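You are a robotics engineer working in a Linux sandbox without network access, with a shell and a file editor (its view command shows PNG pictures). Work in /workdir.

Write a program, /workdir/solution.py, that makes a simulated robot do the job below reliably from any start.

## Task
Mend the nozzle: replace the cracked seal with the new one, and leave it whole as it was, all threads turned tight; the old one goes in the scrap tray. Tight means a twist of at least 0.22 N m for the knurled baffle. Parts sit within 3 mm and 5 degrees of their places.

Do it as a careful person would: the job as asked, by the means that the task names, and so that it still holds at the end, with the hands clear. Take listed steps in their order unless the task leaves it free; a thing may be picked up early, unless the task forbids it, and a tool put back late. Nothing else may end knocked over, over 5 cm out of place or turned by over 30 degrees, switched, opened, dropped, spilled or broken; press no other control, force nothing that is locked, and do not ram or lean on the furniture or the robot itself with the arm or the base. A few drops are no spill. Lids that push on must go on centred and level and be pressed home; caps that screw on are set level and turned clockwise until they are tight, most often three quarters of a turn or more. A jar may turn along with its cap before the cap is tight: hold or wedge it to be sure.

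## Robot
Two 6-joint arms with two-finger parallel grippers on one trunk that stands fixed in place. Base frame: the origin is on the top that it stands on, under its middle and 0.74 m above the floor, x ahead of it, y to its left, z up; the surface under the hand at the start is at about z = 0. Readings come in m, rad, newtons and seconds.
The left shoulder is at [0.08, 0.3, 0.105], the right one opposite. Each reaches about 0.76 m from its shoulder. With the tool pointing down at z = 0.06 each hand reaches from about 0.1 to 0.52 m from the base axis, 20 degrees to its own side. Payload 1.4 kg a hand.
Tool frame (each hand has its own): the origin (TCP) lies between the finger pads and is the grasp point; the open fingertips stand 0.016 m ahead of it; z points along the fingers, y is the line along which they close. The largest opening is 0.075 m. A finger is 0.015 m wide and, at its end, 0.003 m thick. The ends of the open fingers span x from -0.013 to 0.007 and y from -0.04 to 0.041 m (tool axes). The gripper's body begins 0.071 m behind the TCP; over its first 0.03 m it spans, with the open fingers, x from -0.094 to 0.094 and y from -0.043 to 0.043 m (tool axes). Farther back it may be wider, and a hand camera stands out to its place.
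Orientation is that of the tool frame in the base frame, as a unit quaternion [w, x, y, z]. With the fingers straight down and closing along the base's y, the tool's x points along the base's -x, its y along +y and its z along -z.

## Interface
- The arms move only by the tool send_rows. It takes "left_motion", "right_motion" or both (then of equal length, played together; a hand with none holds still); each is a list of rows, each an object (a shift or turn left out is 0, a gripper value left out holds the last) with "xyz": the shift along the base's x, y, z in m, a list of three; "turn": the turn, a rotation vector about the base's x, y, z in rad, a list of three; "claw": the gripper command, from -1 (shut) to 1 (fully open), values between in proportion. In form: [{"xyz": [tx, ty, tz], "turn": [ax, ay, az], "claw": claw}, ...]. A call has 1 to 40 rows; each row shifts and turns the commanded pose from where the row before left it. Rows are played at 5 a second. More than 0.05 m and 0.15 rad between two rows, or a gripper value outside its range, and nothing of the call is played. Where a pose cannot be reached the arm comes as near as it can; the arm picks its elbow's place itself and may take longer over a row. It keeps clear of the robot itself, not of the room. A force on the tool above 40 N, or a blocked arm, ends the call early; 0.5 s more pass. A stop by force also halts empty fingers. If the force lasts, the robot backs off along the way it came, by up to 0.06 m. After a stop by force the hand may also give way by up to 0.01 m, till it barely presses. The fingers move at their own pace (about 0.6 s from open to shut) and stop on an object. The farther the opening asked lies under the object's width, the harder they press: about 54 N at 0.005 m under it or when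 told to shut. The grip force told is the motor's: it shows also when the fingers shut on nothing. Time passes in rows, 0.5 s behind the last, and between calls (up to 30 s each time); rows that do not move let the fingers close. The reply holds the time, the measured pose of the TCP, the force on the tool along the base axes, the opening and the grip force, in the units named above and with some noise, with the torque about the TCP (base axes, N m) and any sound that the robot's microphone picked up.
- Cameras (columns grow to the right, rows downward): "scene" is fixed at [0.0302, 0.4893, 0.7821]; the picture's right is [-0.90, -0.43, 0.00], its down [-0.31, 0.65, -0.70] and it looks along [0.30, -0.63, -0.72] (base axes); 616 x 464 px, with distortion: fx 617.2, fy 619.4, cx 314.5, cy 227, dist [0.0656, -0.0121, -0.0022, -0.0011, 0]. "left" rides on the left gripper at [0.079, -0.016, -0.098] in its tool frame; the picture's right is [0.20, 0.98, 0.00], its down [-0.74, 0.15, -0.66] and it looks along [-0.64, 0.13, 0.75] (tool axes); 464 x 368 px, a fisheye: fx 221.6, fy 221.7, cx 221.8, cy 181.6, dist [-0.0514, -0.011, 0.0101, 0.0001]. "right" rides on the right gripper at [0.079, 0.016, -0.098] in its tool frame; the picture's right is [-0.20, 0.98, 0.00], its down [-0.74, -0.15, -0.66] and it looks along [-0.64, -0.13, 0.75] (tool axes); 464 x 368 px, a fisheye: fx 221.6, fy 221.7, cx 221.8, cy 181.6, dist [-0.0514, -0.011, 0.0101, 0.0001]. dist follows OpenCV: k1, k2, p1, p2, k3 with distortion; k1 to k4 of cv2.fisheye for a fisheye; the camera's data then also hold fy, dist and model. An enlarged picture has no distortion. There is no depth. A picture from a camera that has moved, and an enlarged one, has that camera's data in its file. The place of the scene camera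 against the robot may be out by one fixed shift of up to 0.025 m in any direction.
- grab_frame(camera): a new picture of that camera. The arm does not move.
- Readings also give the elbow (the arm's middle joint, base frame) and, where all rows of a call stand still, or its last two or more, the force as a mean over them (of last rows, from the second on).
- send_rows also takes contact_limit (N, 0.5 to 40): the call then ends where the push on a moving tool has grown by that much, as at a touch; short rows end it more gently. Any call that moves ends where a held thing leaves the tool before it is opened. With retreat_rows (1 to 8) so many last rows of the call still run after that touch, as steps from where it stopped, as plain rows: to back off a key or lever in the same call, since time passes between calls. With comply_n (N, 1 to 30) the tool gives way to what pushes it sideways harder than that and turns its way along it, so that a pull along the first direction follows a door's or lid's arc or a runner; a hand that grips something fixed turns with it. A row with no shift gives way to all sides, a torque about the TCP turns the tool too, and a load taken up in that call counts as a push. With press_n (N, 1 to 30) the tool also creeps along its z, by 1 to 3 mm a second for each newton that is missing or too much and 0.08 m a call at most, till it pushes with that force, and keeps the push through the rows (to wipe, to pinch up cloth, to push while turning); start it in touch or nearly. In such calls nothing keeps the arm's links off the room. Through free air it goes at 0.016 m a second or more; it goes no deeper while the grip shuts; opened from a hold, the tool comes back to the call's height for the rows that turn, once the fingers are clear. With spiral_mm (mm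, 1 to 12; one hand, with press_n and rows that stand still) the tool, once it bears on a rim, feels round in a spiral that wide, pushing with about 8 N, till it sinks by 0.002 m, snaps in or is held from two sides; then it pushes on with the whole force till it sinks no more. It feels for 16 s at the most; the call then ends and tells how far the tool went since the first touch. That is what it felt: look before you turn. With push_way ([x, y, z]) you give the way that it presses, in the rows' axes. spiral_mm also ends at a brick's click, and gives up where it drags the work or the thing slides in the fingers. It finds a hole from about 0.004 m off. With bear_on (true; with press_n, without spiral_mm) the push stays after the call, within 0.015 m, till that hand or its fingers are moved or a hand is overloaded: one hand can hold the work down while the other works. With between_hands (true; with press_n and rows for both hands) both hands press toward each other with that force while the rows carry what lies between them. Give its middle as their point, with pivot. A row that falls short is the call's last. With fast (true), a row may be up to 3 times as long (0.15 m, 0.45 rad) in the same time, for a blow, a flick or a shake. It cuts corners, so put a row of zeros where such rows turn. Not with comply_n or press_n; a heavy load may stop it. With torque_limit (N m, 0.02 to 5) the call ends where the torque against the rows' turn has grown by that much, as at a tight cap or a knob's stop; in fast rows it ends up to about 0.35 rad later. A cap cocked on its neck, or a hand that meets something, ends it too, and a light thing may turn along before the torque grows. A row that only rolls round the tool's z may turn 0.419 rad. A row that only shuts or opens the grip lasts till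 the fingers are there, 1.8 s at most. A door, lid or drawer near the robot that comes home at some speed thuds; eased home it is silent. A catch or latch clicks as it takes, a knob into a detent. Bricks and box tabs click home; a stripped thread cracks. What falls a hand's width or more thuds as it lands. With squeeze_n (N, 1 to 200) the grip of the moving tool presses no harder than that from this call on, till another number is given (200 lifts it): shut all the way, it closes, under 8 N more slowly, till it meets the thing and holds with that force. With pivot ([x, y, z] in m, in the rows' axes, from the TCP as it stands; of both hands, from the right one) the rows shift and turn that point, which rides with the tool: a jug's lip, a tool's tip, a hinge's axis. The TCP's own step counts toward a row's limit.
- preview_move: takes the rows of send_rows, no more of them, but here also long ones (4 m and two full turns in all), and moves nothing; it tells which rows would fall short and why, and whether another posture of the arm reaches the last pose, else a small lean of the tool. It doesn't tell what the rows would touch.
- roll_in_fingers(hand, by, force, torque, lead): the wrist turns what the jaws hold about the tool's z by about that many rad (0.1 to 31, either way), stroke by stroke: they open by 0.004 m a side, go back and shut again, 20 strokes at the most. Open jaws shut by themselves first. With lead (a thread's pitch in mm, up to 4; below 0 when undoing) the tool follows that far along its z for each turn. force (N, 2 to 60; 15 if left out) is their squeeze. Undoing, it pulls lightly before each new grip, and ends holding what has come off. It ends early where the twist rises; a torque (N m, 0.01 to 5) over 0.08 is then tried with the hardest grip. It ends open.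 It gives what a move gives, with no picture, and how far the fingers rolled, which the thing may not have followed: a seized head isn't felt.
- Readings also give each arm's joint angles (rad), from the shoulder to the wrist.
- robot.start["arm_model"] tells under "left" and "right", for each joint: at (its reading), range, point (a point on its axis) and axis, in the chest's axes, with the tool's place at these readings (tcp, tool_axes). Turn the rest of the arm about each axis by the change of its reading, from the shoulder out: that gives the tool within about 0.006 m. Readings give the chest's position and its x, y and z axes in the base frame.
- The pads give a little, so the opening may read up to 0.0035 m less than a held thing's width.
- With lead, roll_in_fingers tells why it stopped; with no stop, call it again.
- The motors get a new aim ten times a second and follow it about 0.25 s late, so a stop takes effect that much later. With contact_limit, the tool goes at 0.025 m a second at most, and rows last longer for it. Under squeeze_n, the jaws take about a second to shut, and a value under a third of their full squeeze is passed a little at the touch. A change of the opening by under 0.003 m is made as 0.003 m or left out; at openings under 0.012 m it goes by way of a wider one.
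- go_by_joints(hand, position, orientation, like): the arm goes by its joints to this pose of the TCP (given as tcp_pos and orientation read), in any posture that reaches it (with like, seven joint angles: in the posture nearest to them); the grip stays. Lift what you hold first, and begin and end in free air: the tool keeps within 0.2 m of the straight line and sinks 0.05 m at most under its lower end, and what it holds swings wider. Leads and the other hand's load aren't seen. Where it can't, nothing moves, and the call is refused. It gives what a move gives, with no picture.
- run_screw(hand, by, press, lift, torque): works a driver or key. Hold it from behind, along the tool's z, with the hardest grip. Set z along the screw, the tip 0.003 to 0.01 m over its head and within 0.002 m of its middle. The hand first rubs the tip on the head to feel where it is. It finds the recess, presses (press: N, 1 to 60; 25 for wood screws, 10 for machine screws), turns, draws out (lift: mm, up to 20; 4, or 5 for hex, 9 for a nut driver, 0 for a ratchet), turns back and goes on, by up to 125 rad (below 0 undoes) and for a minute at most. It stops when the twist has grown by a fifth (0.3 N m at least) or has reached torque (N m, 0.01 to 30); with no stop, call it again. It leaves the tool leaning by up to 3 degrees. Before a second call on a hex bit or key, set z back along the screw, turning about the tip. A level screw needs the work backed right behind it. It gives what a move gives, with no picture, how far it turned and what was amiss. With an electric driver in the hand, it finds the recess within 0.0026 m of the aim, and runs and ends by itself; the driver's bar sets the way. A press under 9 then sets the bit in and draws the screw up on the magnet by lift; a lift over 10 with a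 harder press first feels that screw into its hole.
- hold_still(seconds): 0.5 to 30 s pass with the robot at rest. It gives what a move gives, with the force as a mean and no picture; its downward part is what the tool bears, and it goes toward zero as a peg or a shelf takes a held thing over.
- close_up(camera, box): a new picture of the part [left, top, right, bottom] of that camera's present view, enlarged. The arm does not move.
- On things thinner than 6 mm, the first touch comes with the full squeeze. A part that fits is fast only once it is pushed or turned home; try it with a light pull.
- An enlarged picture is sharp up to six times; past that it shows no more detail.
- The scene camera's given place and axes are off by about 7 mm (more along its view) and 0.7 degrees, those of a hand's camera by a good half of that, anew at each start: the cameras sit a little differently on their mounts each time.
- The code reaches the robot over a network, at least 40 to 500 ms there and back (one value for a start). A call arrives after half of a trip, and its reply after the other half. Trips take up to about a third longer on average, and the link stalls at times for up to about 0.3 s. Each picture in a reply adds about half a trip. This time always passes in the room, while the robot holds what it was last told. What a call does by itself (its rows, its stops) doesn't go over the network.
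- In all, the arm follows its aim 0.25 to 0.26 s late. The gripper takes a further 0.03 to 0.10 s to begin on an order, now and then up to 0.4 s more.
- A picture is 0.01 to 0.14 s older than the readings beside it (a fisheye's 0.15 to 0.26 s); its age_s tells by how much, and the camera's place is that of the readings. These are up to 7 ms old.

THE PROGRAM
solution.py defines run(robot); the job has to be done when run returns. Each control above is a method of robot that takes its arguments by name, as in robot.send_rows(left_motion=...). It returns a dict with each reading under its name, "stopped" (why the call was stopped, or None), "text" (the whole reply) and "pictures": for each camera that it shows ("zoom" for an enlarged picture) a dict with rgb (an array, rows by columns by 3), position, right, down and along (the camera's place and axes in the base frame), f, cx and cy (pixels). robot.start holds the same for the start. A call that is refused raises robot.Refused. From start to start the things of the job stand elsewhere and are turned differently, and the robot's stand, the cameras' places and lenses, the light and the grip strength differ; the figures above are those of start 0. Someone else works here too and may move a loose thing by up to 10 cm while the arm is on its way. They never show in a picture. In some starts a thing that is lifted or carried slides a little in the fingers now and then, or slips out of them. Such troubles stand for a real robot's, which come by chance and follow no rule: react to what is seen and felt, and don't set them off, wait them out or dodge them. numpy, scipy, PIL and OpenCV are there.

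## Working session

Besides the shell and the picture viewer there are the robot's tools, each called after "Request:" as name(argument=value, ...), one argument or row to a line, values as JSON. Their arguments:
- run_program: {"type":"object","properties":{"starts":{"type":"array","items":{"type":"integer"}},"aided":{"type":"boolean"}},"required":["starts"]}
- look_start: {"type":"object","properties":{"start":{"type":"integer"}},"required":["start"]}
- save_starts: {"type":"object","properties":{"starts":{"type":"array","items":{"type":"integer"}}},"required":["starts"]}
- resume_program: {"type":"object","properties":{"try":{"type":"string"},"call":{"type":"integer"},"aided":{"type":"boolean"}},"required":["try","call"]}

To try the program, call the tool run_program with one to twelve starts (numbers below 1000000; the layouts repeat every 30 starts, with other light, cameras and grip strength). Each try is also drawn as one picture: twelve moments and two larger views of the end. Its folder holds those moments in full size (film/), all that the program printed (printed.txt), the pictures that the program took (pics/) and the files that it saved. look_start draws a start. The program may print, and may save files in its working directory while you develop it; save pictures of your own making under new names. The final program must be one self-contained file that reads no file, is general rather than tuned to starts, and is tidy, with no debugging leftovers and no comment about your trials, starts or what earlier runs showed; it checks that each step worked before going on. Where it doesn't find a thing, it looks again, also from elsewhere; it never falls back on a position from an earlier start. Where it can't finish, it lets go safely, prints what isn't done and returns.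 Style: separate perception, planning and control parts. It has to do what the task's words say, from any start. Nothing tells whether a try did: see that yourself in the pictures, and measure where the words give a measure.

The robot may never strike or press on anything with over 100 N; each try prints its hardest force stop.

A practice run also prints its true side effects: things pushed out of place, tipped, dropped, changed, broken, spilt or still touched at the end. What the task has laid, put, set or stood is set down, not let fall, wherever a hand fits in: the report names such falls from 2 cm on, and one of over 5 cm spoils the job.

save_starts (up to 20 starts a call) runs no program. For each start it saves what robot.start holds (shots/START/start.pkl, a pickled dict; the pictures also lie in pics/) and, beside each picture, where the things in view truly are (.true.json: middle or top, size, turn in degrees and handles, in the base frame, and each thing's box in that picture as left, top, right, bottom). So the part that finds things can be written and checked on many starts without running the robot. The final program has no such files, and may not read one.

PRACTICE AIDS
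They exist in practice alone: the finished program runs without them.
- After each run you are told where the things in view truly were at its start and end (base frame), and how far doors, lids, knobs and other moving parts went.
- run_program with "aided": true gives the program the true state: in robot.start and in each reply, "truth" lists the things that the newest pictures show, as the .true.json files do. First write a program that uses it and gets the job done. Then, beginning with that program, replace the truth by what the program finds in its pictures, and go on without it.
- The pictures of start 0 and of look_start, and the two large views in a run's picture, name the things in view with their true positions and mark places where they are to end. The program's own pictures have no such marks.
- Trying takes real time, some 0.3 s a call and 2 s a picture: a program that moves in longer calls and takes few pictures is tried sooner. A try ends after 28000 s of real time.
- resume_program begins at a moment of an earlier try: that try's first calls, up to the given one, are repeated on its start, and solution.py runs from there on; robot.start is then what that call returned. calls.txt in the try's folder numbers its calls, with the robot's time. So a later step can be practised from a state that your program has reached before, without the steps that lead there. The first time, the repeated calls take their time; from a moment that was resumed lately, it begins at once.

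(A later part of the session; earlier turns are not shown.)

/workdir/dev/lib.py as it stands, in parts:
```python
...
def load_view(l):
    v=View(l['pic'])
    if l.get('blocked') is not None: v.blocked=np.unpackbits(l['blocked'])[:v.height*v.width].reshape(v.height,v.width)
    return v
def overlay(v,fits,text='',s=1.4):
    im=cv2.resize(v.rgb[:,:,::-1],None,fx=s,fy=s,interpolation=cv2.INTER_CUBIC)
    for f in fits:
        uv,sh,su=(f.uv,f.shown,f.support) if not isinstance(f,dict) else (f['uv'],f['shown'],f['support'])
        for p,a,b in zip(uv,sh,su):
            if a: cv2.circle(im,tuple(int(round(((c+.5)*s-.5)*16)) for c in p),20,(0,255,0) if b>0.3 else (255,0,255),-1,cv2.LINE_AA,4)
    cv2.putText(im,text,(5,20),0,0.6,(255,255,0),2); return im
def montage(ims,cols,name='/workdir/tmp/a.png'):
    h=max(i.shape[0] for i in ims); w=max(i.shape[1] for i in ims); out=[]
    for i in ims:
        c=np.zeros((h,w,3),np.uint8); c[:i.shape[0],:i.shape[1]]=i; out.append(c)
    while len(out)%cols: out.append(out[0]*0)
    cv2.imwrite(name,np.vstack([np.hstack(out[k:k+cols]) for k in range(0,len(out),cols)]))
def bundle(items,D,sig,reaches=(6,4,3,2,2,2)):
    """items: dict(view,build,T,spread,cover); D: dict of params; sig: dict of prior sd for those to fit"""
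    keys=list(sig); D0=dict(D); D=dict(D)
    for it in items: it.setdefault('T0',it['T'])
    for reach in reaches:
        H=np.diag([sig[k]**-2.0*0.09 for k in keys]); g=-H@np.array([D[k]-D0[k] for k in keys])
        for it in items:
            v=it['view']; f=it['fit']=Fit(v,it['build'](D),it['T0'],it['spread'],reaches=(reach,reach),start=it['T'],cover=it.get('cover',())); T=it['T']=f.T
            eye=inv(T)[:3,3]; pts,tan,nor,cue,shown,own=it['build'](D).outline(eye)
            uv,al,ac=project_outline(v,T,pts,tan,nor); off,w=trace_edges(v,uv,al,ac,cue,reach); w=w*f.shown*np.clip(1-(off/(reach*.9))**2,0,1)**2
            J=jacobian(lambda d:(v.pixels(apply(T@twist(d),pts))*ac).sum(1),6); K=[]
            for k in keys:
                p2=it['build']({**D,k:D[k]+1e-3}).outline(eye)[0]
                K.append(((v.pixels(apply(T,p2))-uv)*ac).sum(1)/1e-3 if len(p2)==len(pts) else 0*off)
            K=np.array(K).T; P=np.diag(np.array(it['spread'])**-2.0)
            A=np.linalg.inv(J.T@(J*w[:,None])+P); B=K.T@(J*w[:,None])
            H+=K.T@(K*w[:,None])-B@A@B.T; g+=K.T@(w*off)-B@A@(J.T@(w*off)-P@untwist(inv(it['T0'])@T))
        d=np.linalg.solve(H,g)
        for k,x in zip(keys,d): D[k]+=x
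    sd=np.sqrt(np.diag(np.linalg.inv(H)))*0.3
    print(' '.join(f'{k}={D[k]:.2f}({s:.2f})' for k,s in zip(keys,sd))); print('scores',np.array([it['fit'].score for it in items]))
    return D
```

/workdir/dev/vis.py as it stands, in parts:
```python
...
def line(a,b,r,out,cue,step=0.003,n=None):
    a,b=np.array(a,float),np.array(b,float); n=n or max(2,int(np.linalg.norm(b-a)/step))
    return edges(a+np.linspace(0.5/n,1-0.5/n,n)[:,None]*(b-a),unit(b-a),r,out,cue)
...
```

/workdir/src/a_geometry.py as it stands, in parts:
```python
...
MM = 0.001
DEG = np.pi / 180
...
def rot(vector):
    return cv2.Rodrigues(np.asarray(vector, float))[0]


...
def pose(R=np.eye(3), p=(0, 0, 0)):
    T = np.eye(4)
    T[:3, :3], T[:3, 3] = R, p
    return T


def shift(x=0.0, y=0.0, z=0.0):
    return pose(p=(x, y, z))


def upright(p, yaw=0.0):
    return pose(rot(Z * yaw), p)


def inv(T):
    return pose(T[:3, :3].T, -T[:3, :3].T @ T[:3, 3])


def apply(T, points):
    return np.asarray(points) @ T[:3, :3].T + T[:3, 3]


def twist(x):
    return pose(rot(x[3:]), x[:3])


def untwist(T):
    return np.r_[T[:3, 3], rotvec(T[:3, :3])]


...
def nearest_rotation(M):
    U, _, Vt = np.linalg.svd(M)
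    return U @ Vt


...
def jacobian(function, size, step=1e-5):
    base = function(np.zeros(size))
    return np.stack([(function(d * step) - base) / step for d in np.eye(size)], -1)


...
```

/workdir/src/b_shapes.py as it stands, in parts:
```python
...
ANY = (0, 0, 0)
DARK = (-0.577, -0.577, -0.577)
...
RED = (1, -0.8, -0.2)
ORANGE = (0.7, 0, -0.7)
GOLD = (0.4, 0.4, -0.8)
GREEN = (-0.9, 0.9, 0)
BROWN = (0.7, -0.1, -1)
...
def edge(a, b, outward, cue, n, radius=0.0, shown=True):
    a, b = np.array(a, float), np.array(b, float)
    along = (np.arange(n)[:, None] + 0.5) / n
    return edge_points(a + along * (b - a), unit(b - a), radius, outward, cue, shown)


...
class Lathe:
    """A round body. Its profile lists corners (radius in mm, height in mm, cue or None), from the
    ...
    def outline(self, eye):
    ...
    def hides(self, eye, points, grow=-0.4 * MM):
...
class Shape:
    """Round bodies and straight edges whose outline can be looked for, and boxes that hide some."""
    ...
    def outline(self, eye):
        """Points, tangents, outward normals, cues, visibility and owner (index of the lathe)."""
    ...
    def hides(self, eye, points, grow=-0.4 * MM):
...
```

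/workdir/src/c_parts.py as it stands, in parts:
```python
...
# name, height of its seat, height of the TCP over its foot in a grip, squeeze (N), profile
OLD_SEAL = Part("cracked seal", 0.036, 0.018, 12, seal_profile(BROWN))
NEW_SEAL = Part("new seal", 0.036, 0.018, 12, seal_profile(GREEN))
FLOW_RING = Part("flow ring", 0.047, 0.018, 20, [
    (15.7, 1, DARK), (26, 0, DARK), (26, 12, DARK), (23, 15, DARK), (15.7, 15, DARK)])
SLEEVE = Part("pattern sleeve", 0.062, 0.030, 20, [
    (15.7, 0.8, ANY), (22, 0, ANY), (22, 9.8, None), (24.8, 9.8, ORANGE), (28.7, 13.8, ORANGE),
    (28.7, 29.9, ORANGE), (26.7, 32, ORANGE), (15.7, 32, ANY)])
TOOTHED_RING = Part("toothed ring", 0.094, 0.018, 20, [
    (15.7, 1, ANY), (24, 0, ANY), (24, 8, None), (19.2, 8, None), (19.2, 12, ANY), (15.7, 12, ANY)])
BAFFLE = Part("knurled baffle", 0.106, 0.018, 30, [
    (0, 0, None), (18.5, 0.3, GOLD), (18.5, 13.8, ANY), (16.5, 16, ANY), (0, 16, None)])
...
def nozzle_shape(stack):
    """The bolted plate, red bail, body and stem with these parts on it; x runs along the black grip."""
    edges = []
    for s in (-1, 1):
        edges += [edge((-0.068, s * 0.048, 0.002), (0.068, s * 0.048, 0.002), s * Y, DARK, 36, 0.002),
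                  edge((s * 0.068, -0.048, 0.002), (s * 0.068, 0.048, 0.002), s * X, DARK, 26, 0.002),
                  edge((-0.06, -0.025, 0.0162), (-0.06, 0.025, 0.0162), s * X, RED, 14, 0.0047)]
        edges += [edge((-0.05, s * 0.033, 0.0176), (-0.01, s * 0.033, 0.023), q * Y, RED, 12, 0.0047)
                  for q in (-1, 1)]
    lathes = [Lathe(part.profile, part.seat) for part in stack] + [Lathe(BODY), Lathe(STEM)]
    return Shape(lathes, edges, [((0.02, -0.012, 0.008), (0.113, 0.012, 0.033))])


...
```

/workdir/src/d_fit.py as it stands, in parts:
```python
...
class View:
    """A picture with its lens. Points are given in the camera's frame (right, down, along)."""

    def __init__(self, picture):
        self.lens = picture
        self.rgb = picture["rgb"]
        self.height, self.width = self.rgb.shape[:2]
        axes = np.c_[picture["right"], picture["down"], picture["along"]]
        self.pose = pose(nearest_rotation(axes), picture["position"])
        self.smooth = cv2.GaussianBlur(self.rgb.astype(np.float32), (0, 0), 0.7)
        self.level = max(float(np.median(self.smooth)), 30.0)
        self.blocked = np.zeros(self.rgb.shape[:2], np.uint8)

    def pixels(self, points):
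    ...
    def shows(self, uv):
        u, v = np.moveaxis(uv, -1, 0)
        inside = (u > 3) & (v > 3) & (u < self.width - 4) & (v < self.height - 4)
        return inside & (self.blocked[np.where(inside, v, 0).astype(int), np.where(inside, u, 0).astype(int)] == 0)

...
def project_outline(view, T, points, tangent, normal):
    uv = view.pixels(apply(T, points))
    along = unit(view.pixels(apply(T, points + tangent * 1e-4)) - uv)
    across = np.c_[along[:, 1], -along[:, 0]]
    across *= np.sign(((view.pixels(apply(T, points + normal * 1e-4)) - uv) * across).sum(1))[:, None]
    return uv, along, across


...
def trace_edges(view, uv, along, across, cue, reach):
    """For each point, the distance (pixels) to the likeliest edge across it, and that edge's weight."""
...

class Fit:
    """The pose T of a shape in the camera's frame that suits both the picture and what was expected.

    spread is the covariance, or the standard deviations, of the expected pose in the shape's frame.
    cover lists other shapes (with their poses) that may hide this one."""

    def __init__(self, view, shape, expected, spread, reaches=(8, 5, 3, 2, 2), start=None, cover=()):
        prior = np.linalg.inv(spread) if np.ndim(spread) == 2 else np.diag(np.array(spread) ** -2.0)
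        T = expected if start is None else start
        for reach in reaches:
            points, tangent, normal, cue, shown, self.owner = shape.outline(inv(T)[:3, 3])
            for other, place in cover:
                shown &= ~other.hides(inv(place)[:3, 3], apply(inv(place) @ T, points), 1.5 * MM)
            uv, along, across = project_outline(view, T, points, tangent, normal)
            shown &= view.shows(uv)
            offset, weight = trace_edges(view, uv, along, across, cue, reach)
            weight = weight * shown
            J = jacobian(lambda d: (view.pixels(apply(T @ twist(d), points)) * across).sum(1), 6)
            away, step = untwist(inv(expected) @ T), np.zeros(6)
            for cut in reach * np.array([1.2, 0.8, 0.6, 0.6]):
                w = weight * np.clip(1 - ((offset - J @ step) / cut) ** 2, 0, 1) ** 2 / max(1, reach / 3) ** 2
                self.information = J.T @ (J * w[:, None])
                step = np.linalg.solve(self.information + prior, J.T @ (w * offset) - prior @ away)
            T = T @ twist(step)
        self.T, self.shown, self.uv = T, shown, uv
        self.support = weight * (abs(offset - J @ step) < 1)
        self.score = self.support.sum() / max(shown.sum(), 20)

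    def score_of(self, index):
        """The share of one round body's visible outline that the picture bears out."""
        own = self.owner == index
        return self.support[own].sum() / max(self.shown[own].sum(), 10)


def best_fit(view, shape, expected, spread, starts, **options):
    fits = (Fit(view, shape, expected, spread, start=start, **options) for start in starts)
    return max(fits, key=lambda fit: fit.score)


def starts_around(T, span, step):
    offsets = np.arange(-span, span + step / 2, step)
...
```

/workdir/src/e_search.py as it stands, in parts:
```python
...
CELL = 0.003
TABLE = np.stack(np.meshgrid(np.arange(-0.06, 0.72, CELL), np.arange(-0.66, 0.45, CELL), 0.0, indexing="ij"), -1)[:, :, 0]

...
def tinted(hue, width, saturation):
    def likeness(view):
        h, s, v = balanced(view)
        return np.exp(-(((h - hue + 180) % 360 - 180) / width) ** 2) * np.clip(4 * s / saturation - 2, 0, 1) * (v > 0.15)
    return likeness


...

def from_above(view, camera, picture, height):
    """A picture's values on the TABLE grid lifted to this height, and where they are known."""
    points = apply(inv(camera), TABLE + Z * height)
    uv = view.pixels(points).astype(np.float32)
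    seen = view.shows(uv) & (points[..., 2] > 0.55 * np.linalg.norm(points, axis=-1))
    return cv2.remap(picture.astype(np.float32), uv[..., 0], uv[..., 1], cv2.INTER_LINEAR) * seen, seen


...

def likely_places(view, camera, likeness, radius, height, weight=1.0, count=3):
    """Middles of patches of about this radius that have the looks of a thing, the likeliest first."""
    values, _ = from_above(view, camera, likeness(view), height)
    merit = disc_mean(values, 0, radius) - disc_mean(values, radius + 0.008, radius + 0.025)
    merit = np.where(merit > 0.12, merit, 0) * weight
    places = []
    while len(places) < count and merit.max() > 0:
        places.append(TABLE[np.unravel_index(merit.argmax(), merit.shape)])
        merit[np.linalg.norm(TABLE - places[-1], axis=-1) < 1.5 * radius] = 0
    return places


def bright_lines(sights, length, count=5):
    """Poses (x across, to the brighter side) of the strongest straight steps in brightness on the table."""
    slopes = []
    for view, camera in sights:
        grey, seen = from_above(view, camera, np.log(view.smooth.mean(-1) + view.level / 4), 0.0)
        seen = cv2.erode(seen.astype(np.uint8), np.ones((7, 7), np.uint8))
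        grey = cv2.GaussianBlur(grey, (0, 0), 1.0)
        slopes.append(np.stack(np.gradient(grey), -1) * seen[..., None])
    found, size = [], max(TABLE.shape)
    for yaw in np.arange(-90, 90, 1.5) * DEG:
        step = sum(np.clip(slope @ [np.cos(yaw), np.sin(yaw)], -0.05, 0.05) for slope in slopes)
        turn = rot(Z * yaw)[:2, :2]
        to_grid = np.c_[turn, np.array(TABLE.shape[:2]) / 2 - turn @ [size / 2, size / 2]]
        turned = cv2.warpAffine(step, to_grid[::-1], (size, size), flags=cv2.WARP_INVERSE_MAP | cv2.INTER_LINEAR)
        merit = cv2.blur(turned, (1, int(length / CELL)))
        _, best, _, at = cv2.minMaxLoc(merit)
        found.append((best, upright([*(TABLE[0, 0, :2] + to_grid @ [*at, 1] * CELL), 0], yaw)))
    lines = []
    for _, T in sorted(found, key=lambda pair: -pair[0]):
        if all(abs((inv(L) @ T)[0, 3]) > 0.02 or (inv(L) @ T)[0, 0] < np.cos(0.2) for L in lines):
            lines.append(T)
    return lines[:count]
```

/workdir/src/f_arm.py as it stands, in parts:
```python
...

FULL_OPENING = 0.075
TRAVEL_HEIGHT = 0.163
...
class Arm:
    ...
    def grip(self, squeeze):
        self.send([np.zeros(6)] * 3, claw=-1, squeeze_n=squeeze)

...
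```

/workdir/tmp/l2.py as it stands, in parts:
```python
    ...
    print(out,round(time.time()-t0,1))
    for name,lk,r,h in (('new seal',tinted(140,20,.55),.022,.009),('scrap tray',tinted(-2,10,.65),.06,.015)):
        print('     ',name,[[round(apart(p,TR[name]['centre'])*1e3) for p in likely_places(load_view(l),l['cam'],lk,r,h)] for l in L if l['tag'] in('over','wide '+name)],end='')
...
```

```bash
cd /workdir && git init -q . 2>/dev/null; mv src/d_fit.py src/c_fit.py && mv src/e_search.py src/d_search.py && rm src/c_parts.py && mv src/f_arm.py src/h_arm.py && python3 - <<'E'
s=open('src/c_fit.py').read()
a=s.index('class Fit:')
s=s[:a]+'''class Fit:
    """The place of a shape that suits both the picture and what was expected.

    spread is the covariance, or the standard deviations, of the expected place in the shape's frame.
    Edges are looked for within reach of where they lie at the start. cover lists other shapes, with
    their places, that may hide this one."""

    def __init__(self, view, shape, expected, spread, reach=3 * MM, start=None, cover=()):
        prior = np.linalg.inv(spread) if np.ndim(spread) == 2 else np.diag(np.array(spread) ** -2.0)
        place = expected if start is None else start
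        widest = reach * view.lens["f"] / np.linalg.norm(place[:3, 3] - view.pose[:3, 3])
        for band in [*np.geomspace(max(widest, 3), 2, 3 + int(np.log2(max(widest, 3) / 3))).round(), 2]:
            T = inv(view.pose) @ place
            points, tangent, normal, cue, shown, self.owner = shape.outline(inv(T)[:3, 3])
            for other, at in cover:
                shown &= ~other.hides((inv(at) @ view.pose)[:3, 3], apply(inv(at) @ place, points), 1.5 * MM)
            uv, along, across = project_outline(view, T, points, tangent, normal)
            shown &= view.shows(uv)
            offset, weight = trace_edges(view, uv, along, across, cue, band)
            weight = weight * shown
            J = jacobian(lambda d: (view.pixels(apply(T @ twist(d), points)) * across).sum(1), 6)
            away, step = untwist(inv(expected) @ place), np.zeros(6)
            for cut in band * np.array([1.2, 0.8, 0.6, 0.6]):
                w = weight * np.clip(1 - ((offset - J @ step) / cut) ** 2, 0, 1) ** 2 / max(1, band / 3) ** 2
                self.information = J.T @ (J * w[:, None])
                step = np.linalg.solve(self.information + prior, J.T @ (w * offset) - prior @ away)
            place = place @ twist(step)
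        self.place, self.in_camera, self.shown, self.uv = place, inv(view.pose) @ place, shown, uv
        self.support = weight * (abs(offset - J @ step) < 1)
        self.score = self.support.sum() / max(shown.sum(), 30)

    def score_of(self, index):
        """The share of one round body's visible outline that the picture bears out."""
        own = self.owner == index
        return self.support[own].sum() / max(self.shown[own].sum(), 10)


def best_of(fits, enough):
    """The best of these fits; they are only worked out until one is good enough."""
    best = None
    for fit in fits:
        if best is None or fit.score > best.score:
            best = fit
        if best.score > enough:
            break
    return best


def fit_around(view, shape, expected, spread, step, rings=1, enough=0.75, cover=()):
    """The best fit from a grid of starts round the expected place."""
    grid = sorted(itertools.product(range(-rings, rings + 1), repeat=2), key=lambda cell: np.hypot(*cell))
    starts = (expected @ shift(i * step, j * step) for i, j in grid)
    return best_of((Fit(view, shape, expected, spread, 0.8 * step, start, cover) for start in starts), enough)


'''
s=s.replace('''    """A picture with its lens. Points are given in the camera's frame (right, down, along)."""

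    def __init__(self, picture):''','''    """A picture with its lens and pose. Points are given in the camera's frame (right, down, along)."""

    def __init__(self, picture, camera=None):''')
s=s.replace('''self.pose = pose(nearest_rotation(axes), picture["position"])''','''self.pose = pose(nearest_rotation(axes), picture["position"]) if camera is None else camera''')
open('src/c_fit.py','w').write(s)

s=open('src/d_search.py').read()
s=s.replace("def from_above(view, camera, picture, height)","def from_above(view, picture, height)").replace("apply(inv(camera), TABLE","apply(inv(view.pose), TABLE")
s=s.replace("def likely_places(view, camera, likeness, radius, height, weight=1.0, count=3):","def likely_places(view, thing, weight, count=3):")
s=s.replace('''    """Middles of patches of about this radius that have the looks of a thing, the likeliest first."""
    values, _ = from_above(view, camera, likeness(view), height)
''','''    """Middles of patches that have the size and looks of a thing, the likeliest first."""
    radius = thing.radius
    values, _ = from_above(view, thing.likeness(view), thing.level)
''')
a=s.index('def bright_lines')
s=s[:a]+'''def brightest_line(views, length):
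    """The pose (x across it, to the brighter side) and strength of the plainest straight step in
    brightness that lies on the table and faces the robot."""
    slopes = []
    for view in views:
        grey, seen = from_above(view, np.log(view.smooth.mean(-1) + view.level / 4), 0.0)
        seen = cv2.erode(seen.astype(np.uint8), np.ones((7, 7), np.uint8))
        slopes.append(np.stack(np.gradient(cv2.GaussianBlur(grey, (0, 0), 1.0)), -1) * seen[..., None])
    found, size = [], max(TABLE.shape)
    for yaw in np.arange(-80, 80, 1.5) * DEG:
        turn = rot(Z * yaw)[:2, :2]
        step = sum(np.clip(slope @ turn[:, 0], -0.05, 0.05) for slope in slopes) / 0.05
        to_grid = np.c_[turn, np.array(TABLE.shape[:2]) / 2 - turn @ [size / 2, size / 2]]
        turned = cv2.warpAffine(step, to_grid[::-1], (size, size), flags=cv2.WARP_INVERSE_MAP | cv2.INTER_LINEAR)
        _, strength, _, at = cv2.minMaxLoc(cv2.blur(turned, (1, int(length / CELL))))
        found.append((upright([*(TABLE[0, 0, :2] + to_grid @ [*at, 1] * CELL), 0], yaw), strength))
    return max(found, key=lambda line: line[1])


'''
s=s.replace('''TABLE = np.stack(np.meshgrid(np.arange(-0.06, 0.72, CELL), np.arange(-0.66, 0.45, CELL), 0.0, indexing="ij"), -1)[:, :, 0]''','''TABLE = np.mgrid[-0.12:0.72:CELL, -0.72:0.45:CELL, 0:1][..., 0].transpose(1, 2, 0)''')
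open('src/d_search.py','w').write(s)
E
cat > src/e_things.py <<'E'
# ======================================================================================
# Perception, part 4: the things of the job
# ======================================================================================

class Thing:
    """Something that is looked for: by a patch of its looks (radius, height over the table) at first,
    then by its outline, which repeats after a turn by period."""

    def __init__(self, name, shape, likeness, radius, level, period=0.0):
        self.name, self.shape, self.likeness = name, shape, likeness
        self.radius, self.level, self.period = radius, level, period


class Part(Thing):
    """One round part of the stack. Its frame has its origin in the middle of its foot. seat is the
    foot's height in the nozzle, grip the height of the TCP over the foot, squeeze the grip's force."""

    def __init__(self, name, likeness, seat, grip, squeeze, profile):
        radius, self.height = np.array([c[:2] for c in profile]).max(0) * MM
        super().__init__(name, Shape([Lathe(profile)]), likeness, radius, 0.75 * self.height)
        self.seat, self.grip, self.squeeze, self.profile = seat, grip, squeeze, profile
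        self.opening = min(2 * radius + 0.018, FULL_OPENING)


def seal_profile(cue):
    return [(15.65, 1, cue), (22.5, 0, cue), (22.5, 10, cue), (21.5, 11, cue), (15.65, 11, ANY)]


FULL_OPENING = 0.075
STEM_TOP, STUD_TOP, PITCH = 0.104, 0.118, 1.25 * MM
TRAY_SIZE, TRAY_FLOOR = (0.13, 0.10, 0.03), 0.004
LEAFLET_WIDTH, LEAFLET_LEAN = 0.42, 26 * DEG

OLD_SEAL = Part("cracked seal", tinted(29, 6, 0.4), 0.036, 0.018, 12, seal_profile(BROWN))
NEW_SEAL = Part("new seal", tinted(140, 20, 0.55), 0.036, 0.018, 12, seal_profile(GREEN))
FLOW_RING = Part("flow ring", black, 0.047, 0.018, 20, [
    (15.7, 1, DARK), (26, 0, DARK), (26, 12, DARK), (23, 15, DARK), (15.7, 15, DARK)])
SLEEVE = Part("pattern sleeve", tinted(17, 8, 0.7), 0.062, 0.028, 20, [
    (15.7, 0.8, ANY), (22, 0, ANY), (22, 9.8, None), (24.8, 9.8, ORANGE), (28.7, 13.8, ORANGE),
    (28.7, 29.9, ORANGE), (26.7, 32, ORANGE), (15.7, 32, ANY)])
TOOTHED_RING = Part("toothed ring", rough, 0.094, 0.018, 20, [
    (15.7, 1, ANY), (24, 0, ANY), (24, 8, None), (19.2, 8, None), (19.2, 12, ANY), (15.7, 12, ANY)])
BAFFLE = Part("knurled baffle", tinted(39, 7, 0.65), 0.106, 0.018, 30, [
    (0, 0, None), (18.5, 0.3, GOLD), (18.5, 13.8, ANY), (16.5, 16, ANY), (0, 16, None)])
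WORN_STACK = [OLD_SEAL, FLOW_RING, SLEEVE, TOOTHED_RING, BAFFLE]
MENDED_STACK = [NEW_SEAL, FLOW_RING, SLEEVE, TOOTHED_RING, BAFFLE]

BODY = [(0, 4, None), (27.4, 4, None), (27.4, 12.5, None), (24, 12.5, None), (24, 36, None), (0, 36, None)]
STEM = [(0, 36, None), (15, 36, ANY), (15, 102, ANY), (13, 104, ANY), (3.9, 104, None), (3.9, 118, None),
        (0, 118, None)]


def nozzle_shape(stack):
    """The bolted plate, red bail, body and stem with these parts on it; x runs along the black grip."""
    edges = []
    for s in (-1, 1):
        edges += [edge((-0.068, s * 0.048, 0.002), (0.068, s * 0.048, 0.002), s * Y, DARK, 36, 0.002),
                  edge((s * 0.068, -0.048, 0.002), (s * 0.068, 0.048, 0.002), s * X, DARK, 26, 0.002),
                  edge((-0.06, -0.025, 0.0162), (-0.06, 0.025, 0.0162), s * X, RED, 14, 0.0047)]
        edges += [edge((-0.05, s * 0.033, 0.0176), (-0.01, s * 0.033, 0.023), q * Y, RED, 12, 0.0047)
                  for q in (-1, 1)]
    lathes = [Lathe(part.profile, part.seat) for part in stack] + [Lathe(BODY), Lathe(STEM)]
    return Shape(lathes, edges, [((0.02, -0.012, 0.008), (0.113, 0.012, 0.033))])


def tray_shape():
    """The outer edges of the tray's rim and foot."""
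    x, y, height = np.array(TRAY_SIZE) * [0.5, 0.5, 1]
    edges = []
    for s, z in itertools.product((-1, 1), (0.0, height)):
        edges += [edge((0.012 - x, s * y, z), (x - 0.012, s * y, z), s * Y, RED, 24),
                  edge((s * x, 0.012 - y, z), (s * x, y - 0.012, z), s * X, RED, 18)]
    return Shape(edges=edges, boxes=[((MM - x, MM - y, 0.0), (x - MM, y - MM, height - MM))])


NOZZLE = Thing("nozzle", nozzle_shape(WORN_STACK), SLEEVE.likeness, SLEEVE.radius, 0.083, 2 * np.pi)
TRAY = Thing("scrap tray", tray_shape(), tinted(-2, 10, 0.65), 0.07, 0.015, np.pi)

# A finger's outline: (x, distance from its pad, z) in the tool frame.
FINGER = np.array([(-40, 1.45, -23.4), (-6.3, -0.14, 14.6), (6.5, 0.06, 16), (6.5, 2.9, 16),
                   (6.8, 7.6, -11.6), (7, 15, -30)]) * MM
FINGER_ROOT = np.array([(7, 36, -57), (-5, 0, -58), (-50, 0, -45)]) * MM


def beside(points, opening, side):
    return (points + Y * opening / 2) * [1, side, 1]


def fingers_shape(opening):
    edges = []
    for s in (-1, 1):
        root, heel, tip, nail, knee, back = beside(FINGER, opening, s)
        edges += [edge(root, heel, -s * Y, DARK, 16), edge(heel, tip, -s * Y, DARK, 7)[:-1],
                  edge(tip, nail, X + Z, DARK, 5)[1:-1], edge(nail, knee, s * Y, DARK, 14),
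                  edge(knee, back, s * Y, DARK, 10)]
    return Shape(edges=edges)


def corners(place, x, y, low, high):
    return apply(place, list(itertools.product((-x, x), (-y, y), (low, high))))


E
cat > tmp/c5.py <<'E'
exec(open('/workdir/dev/lib.py').read())
OUT=pickle.load(open('tmp/survey.pkl','rb')); ims=[]
for n,L in OUT.items():
    t=L[-1]['truth']['scrap tray']; C=upright([*t['centre'][:2],0],t['yaw']*DEG)
    l=[l for l in L if l['tag']=='scrap tray'][0]; v=load_view(l); v.pose=l['cam']
    f=fit_around(v,TRAY.shape,C,[.02,.02,.003,.015,.015,.1],.008); print(n,round(f.score,2),untwist(inv(C)@f.place)*np.r_[[1e3]*3,[57]*3],end=' ')
    if n in(0,15,24): ims.append(overlay(v,[f],s=1.2))
    vs=[load_view(l) for l in L if l['tag']=='over']
    for v,l in zip(vs,[l for l in L if l['tag']=='over']): v.pose=l['cam']
    print(brightest_line(vs,.42)[1])
montage(ims,3)
E
sed -i 's/^def bundle/def bundle_old/' dev/lib.py; sed -i 's/^FULL_OPENING = 0.075$//' src/h_arm.py; python3 tmp/c5.py
```

```text
0 0.73 [ 1.016 -3.779 -1.009 -0.127  0.015  0.624] 1.9154681320256917
2 0.72 [ 2.48  -1.255  0.866  0.425 -0.152  0.568] 1.9130532601235528
10 0.72 [ 0.943 -0.193  0.083  0.632 -0.046 -0.326] 2.0807084344139657
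14 0.64 [-0.124 -1.792 -0.293 -0.708 -0.814 -0.988] 2.146956883982101
15 0.74 [ 1.94   0.452 -4.123  2.778  0.204 -0.388] 1.9805148531517878
17 0.74 [ 4.235  4.459 -8.425  4.785  0.096 -0.231] 1.9439437688753316
18 0.69 [ 3.105  2.116 -5.904  3.894  0.495  0.667] 1.7347416749932028
21 0.81 [ 0.228 -3.973 -0.941 -0.208 -0.462 -0.198] 2.573506413377819
24 0.62 [ 0.853 -0.128 -2.254  0.545  0.674  0.224] 1.8673197556462522
28 0.73 [ 2.317 -2.93  -0.219  0.161 -0.132 -0.897] 2.1470546941915507
```

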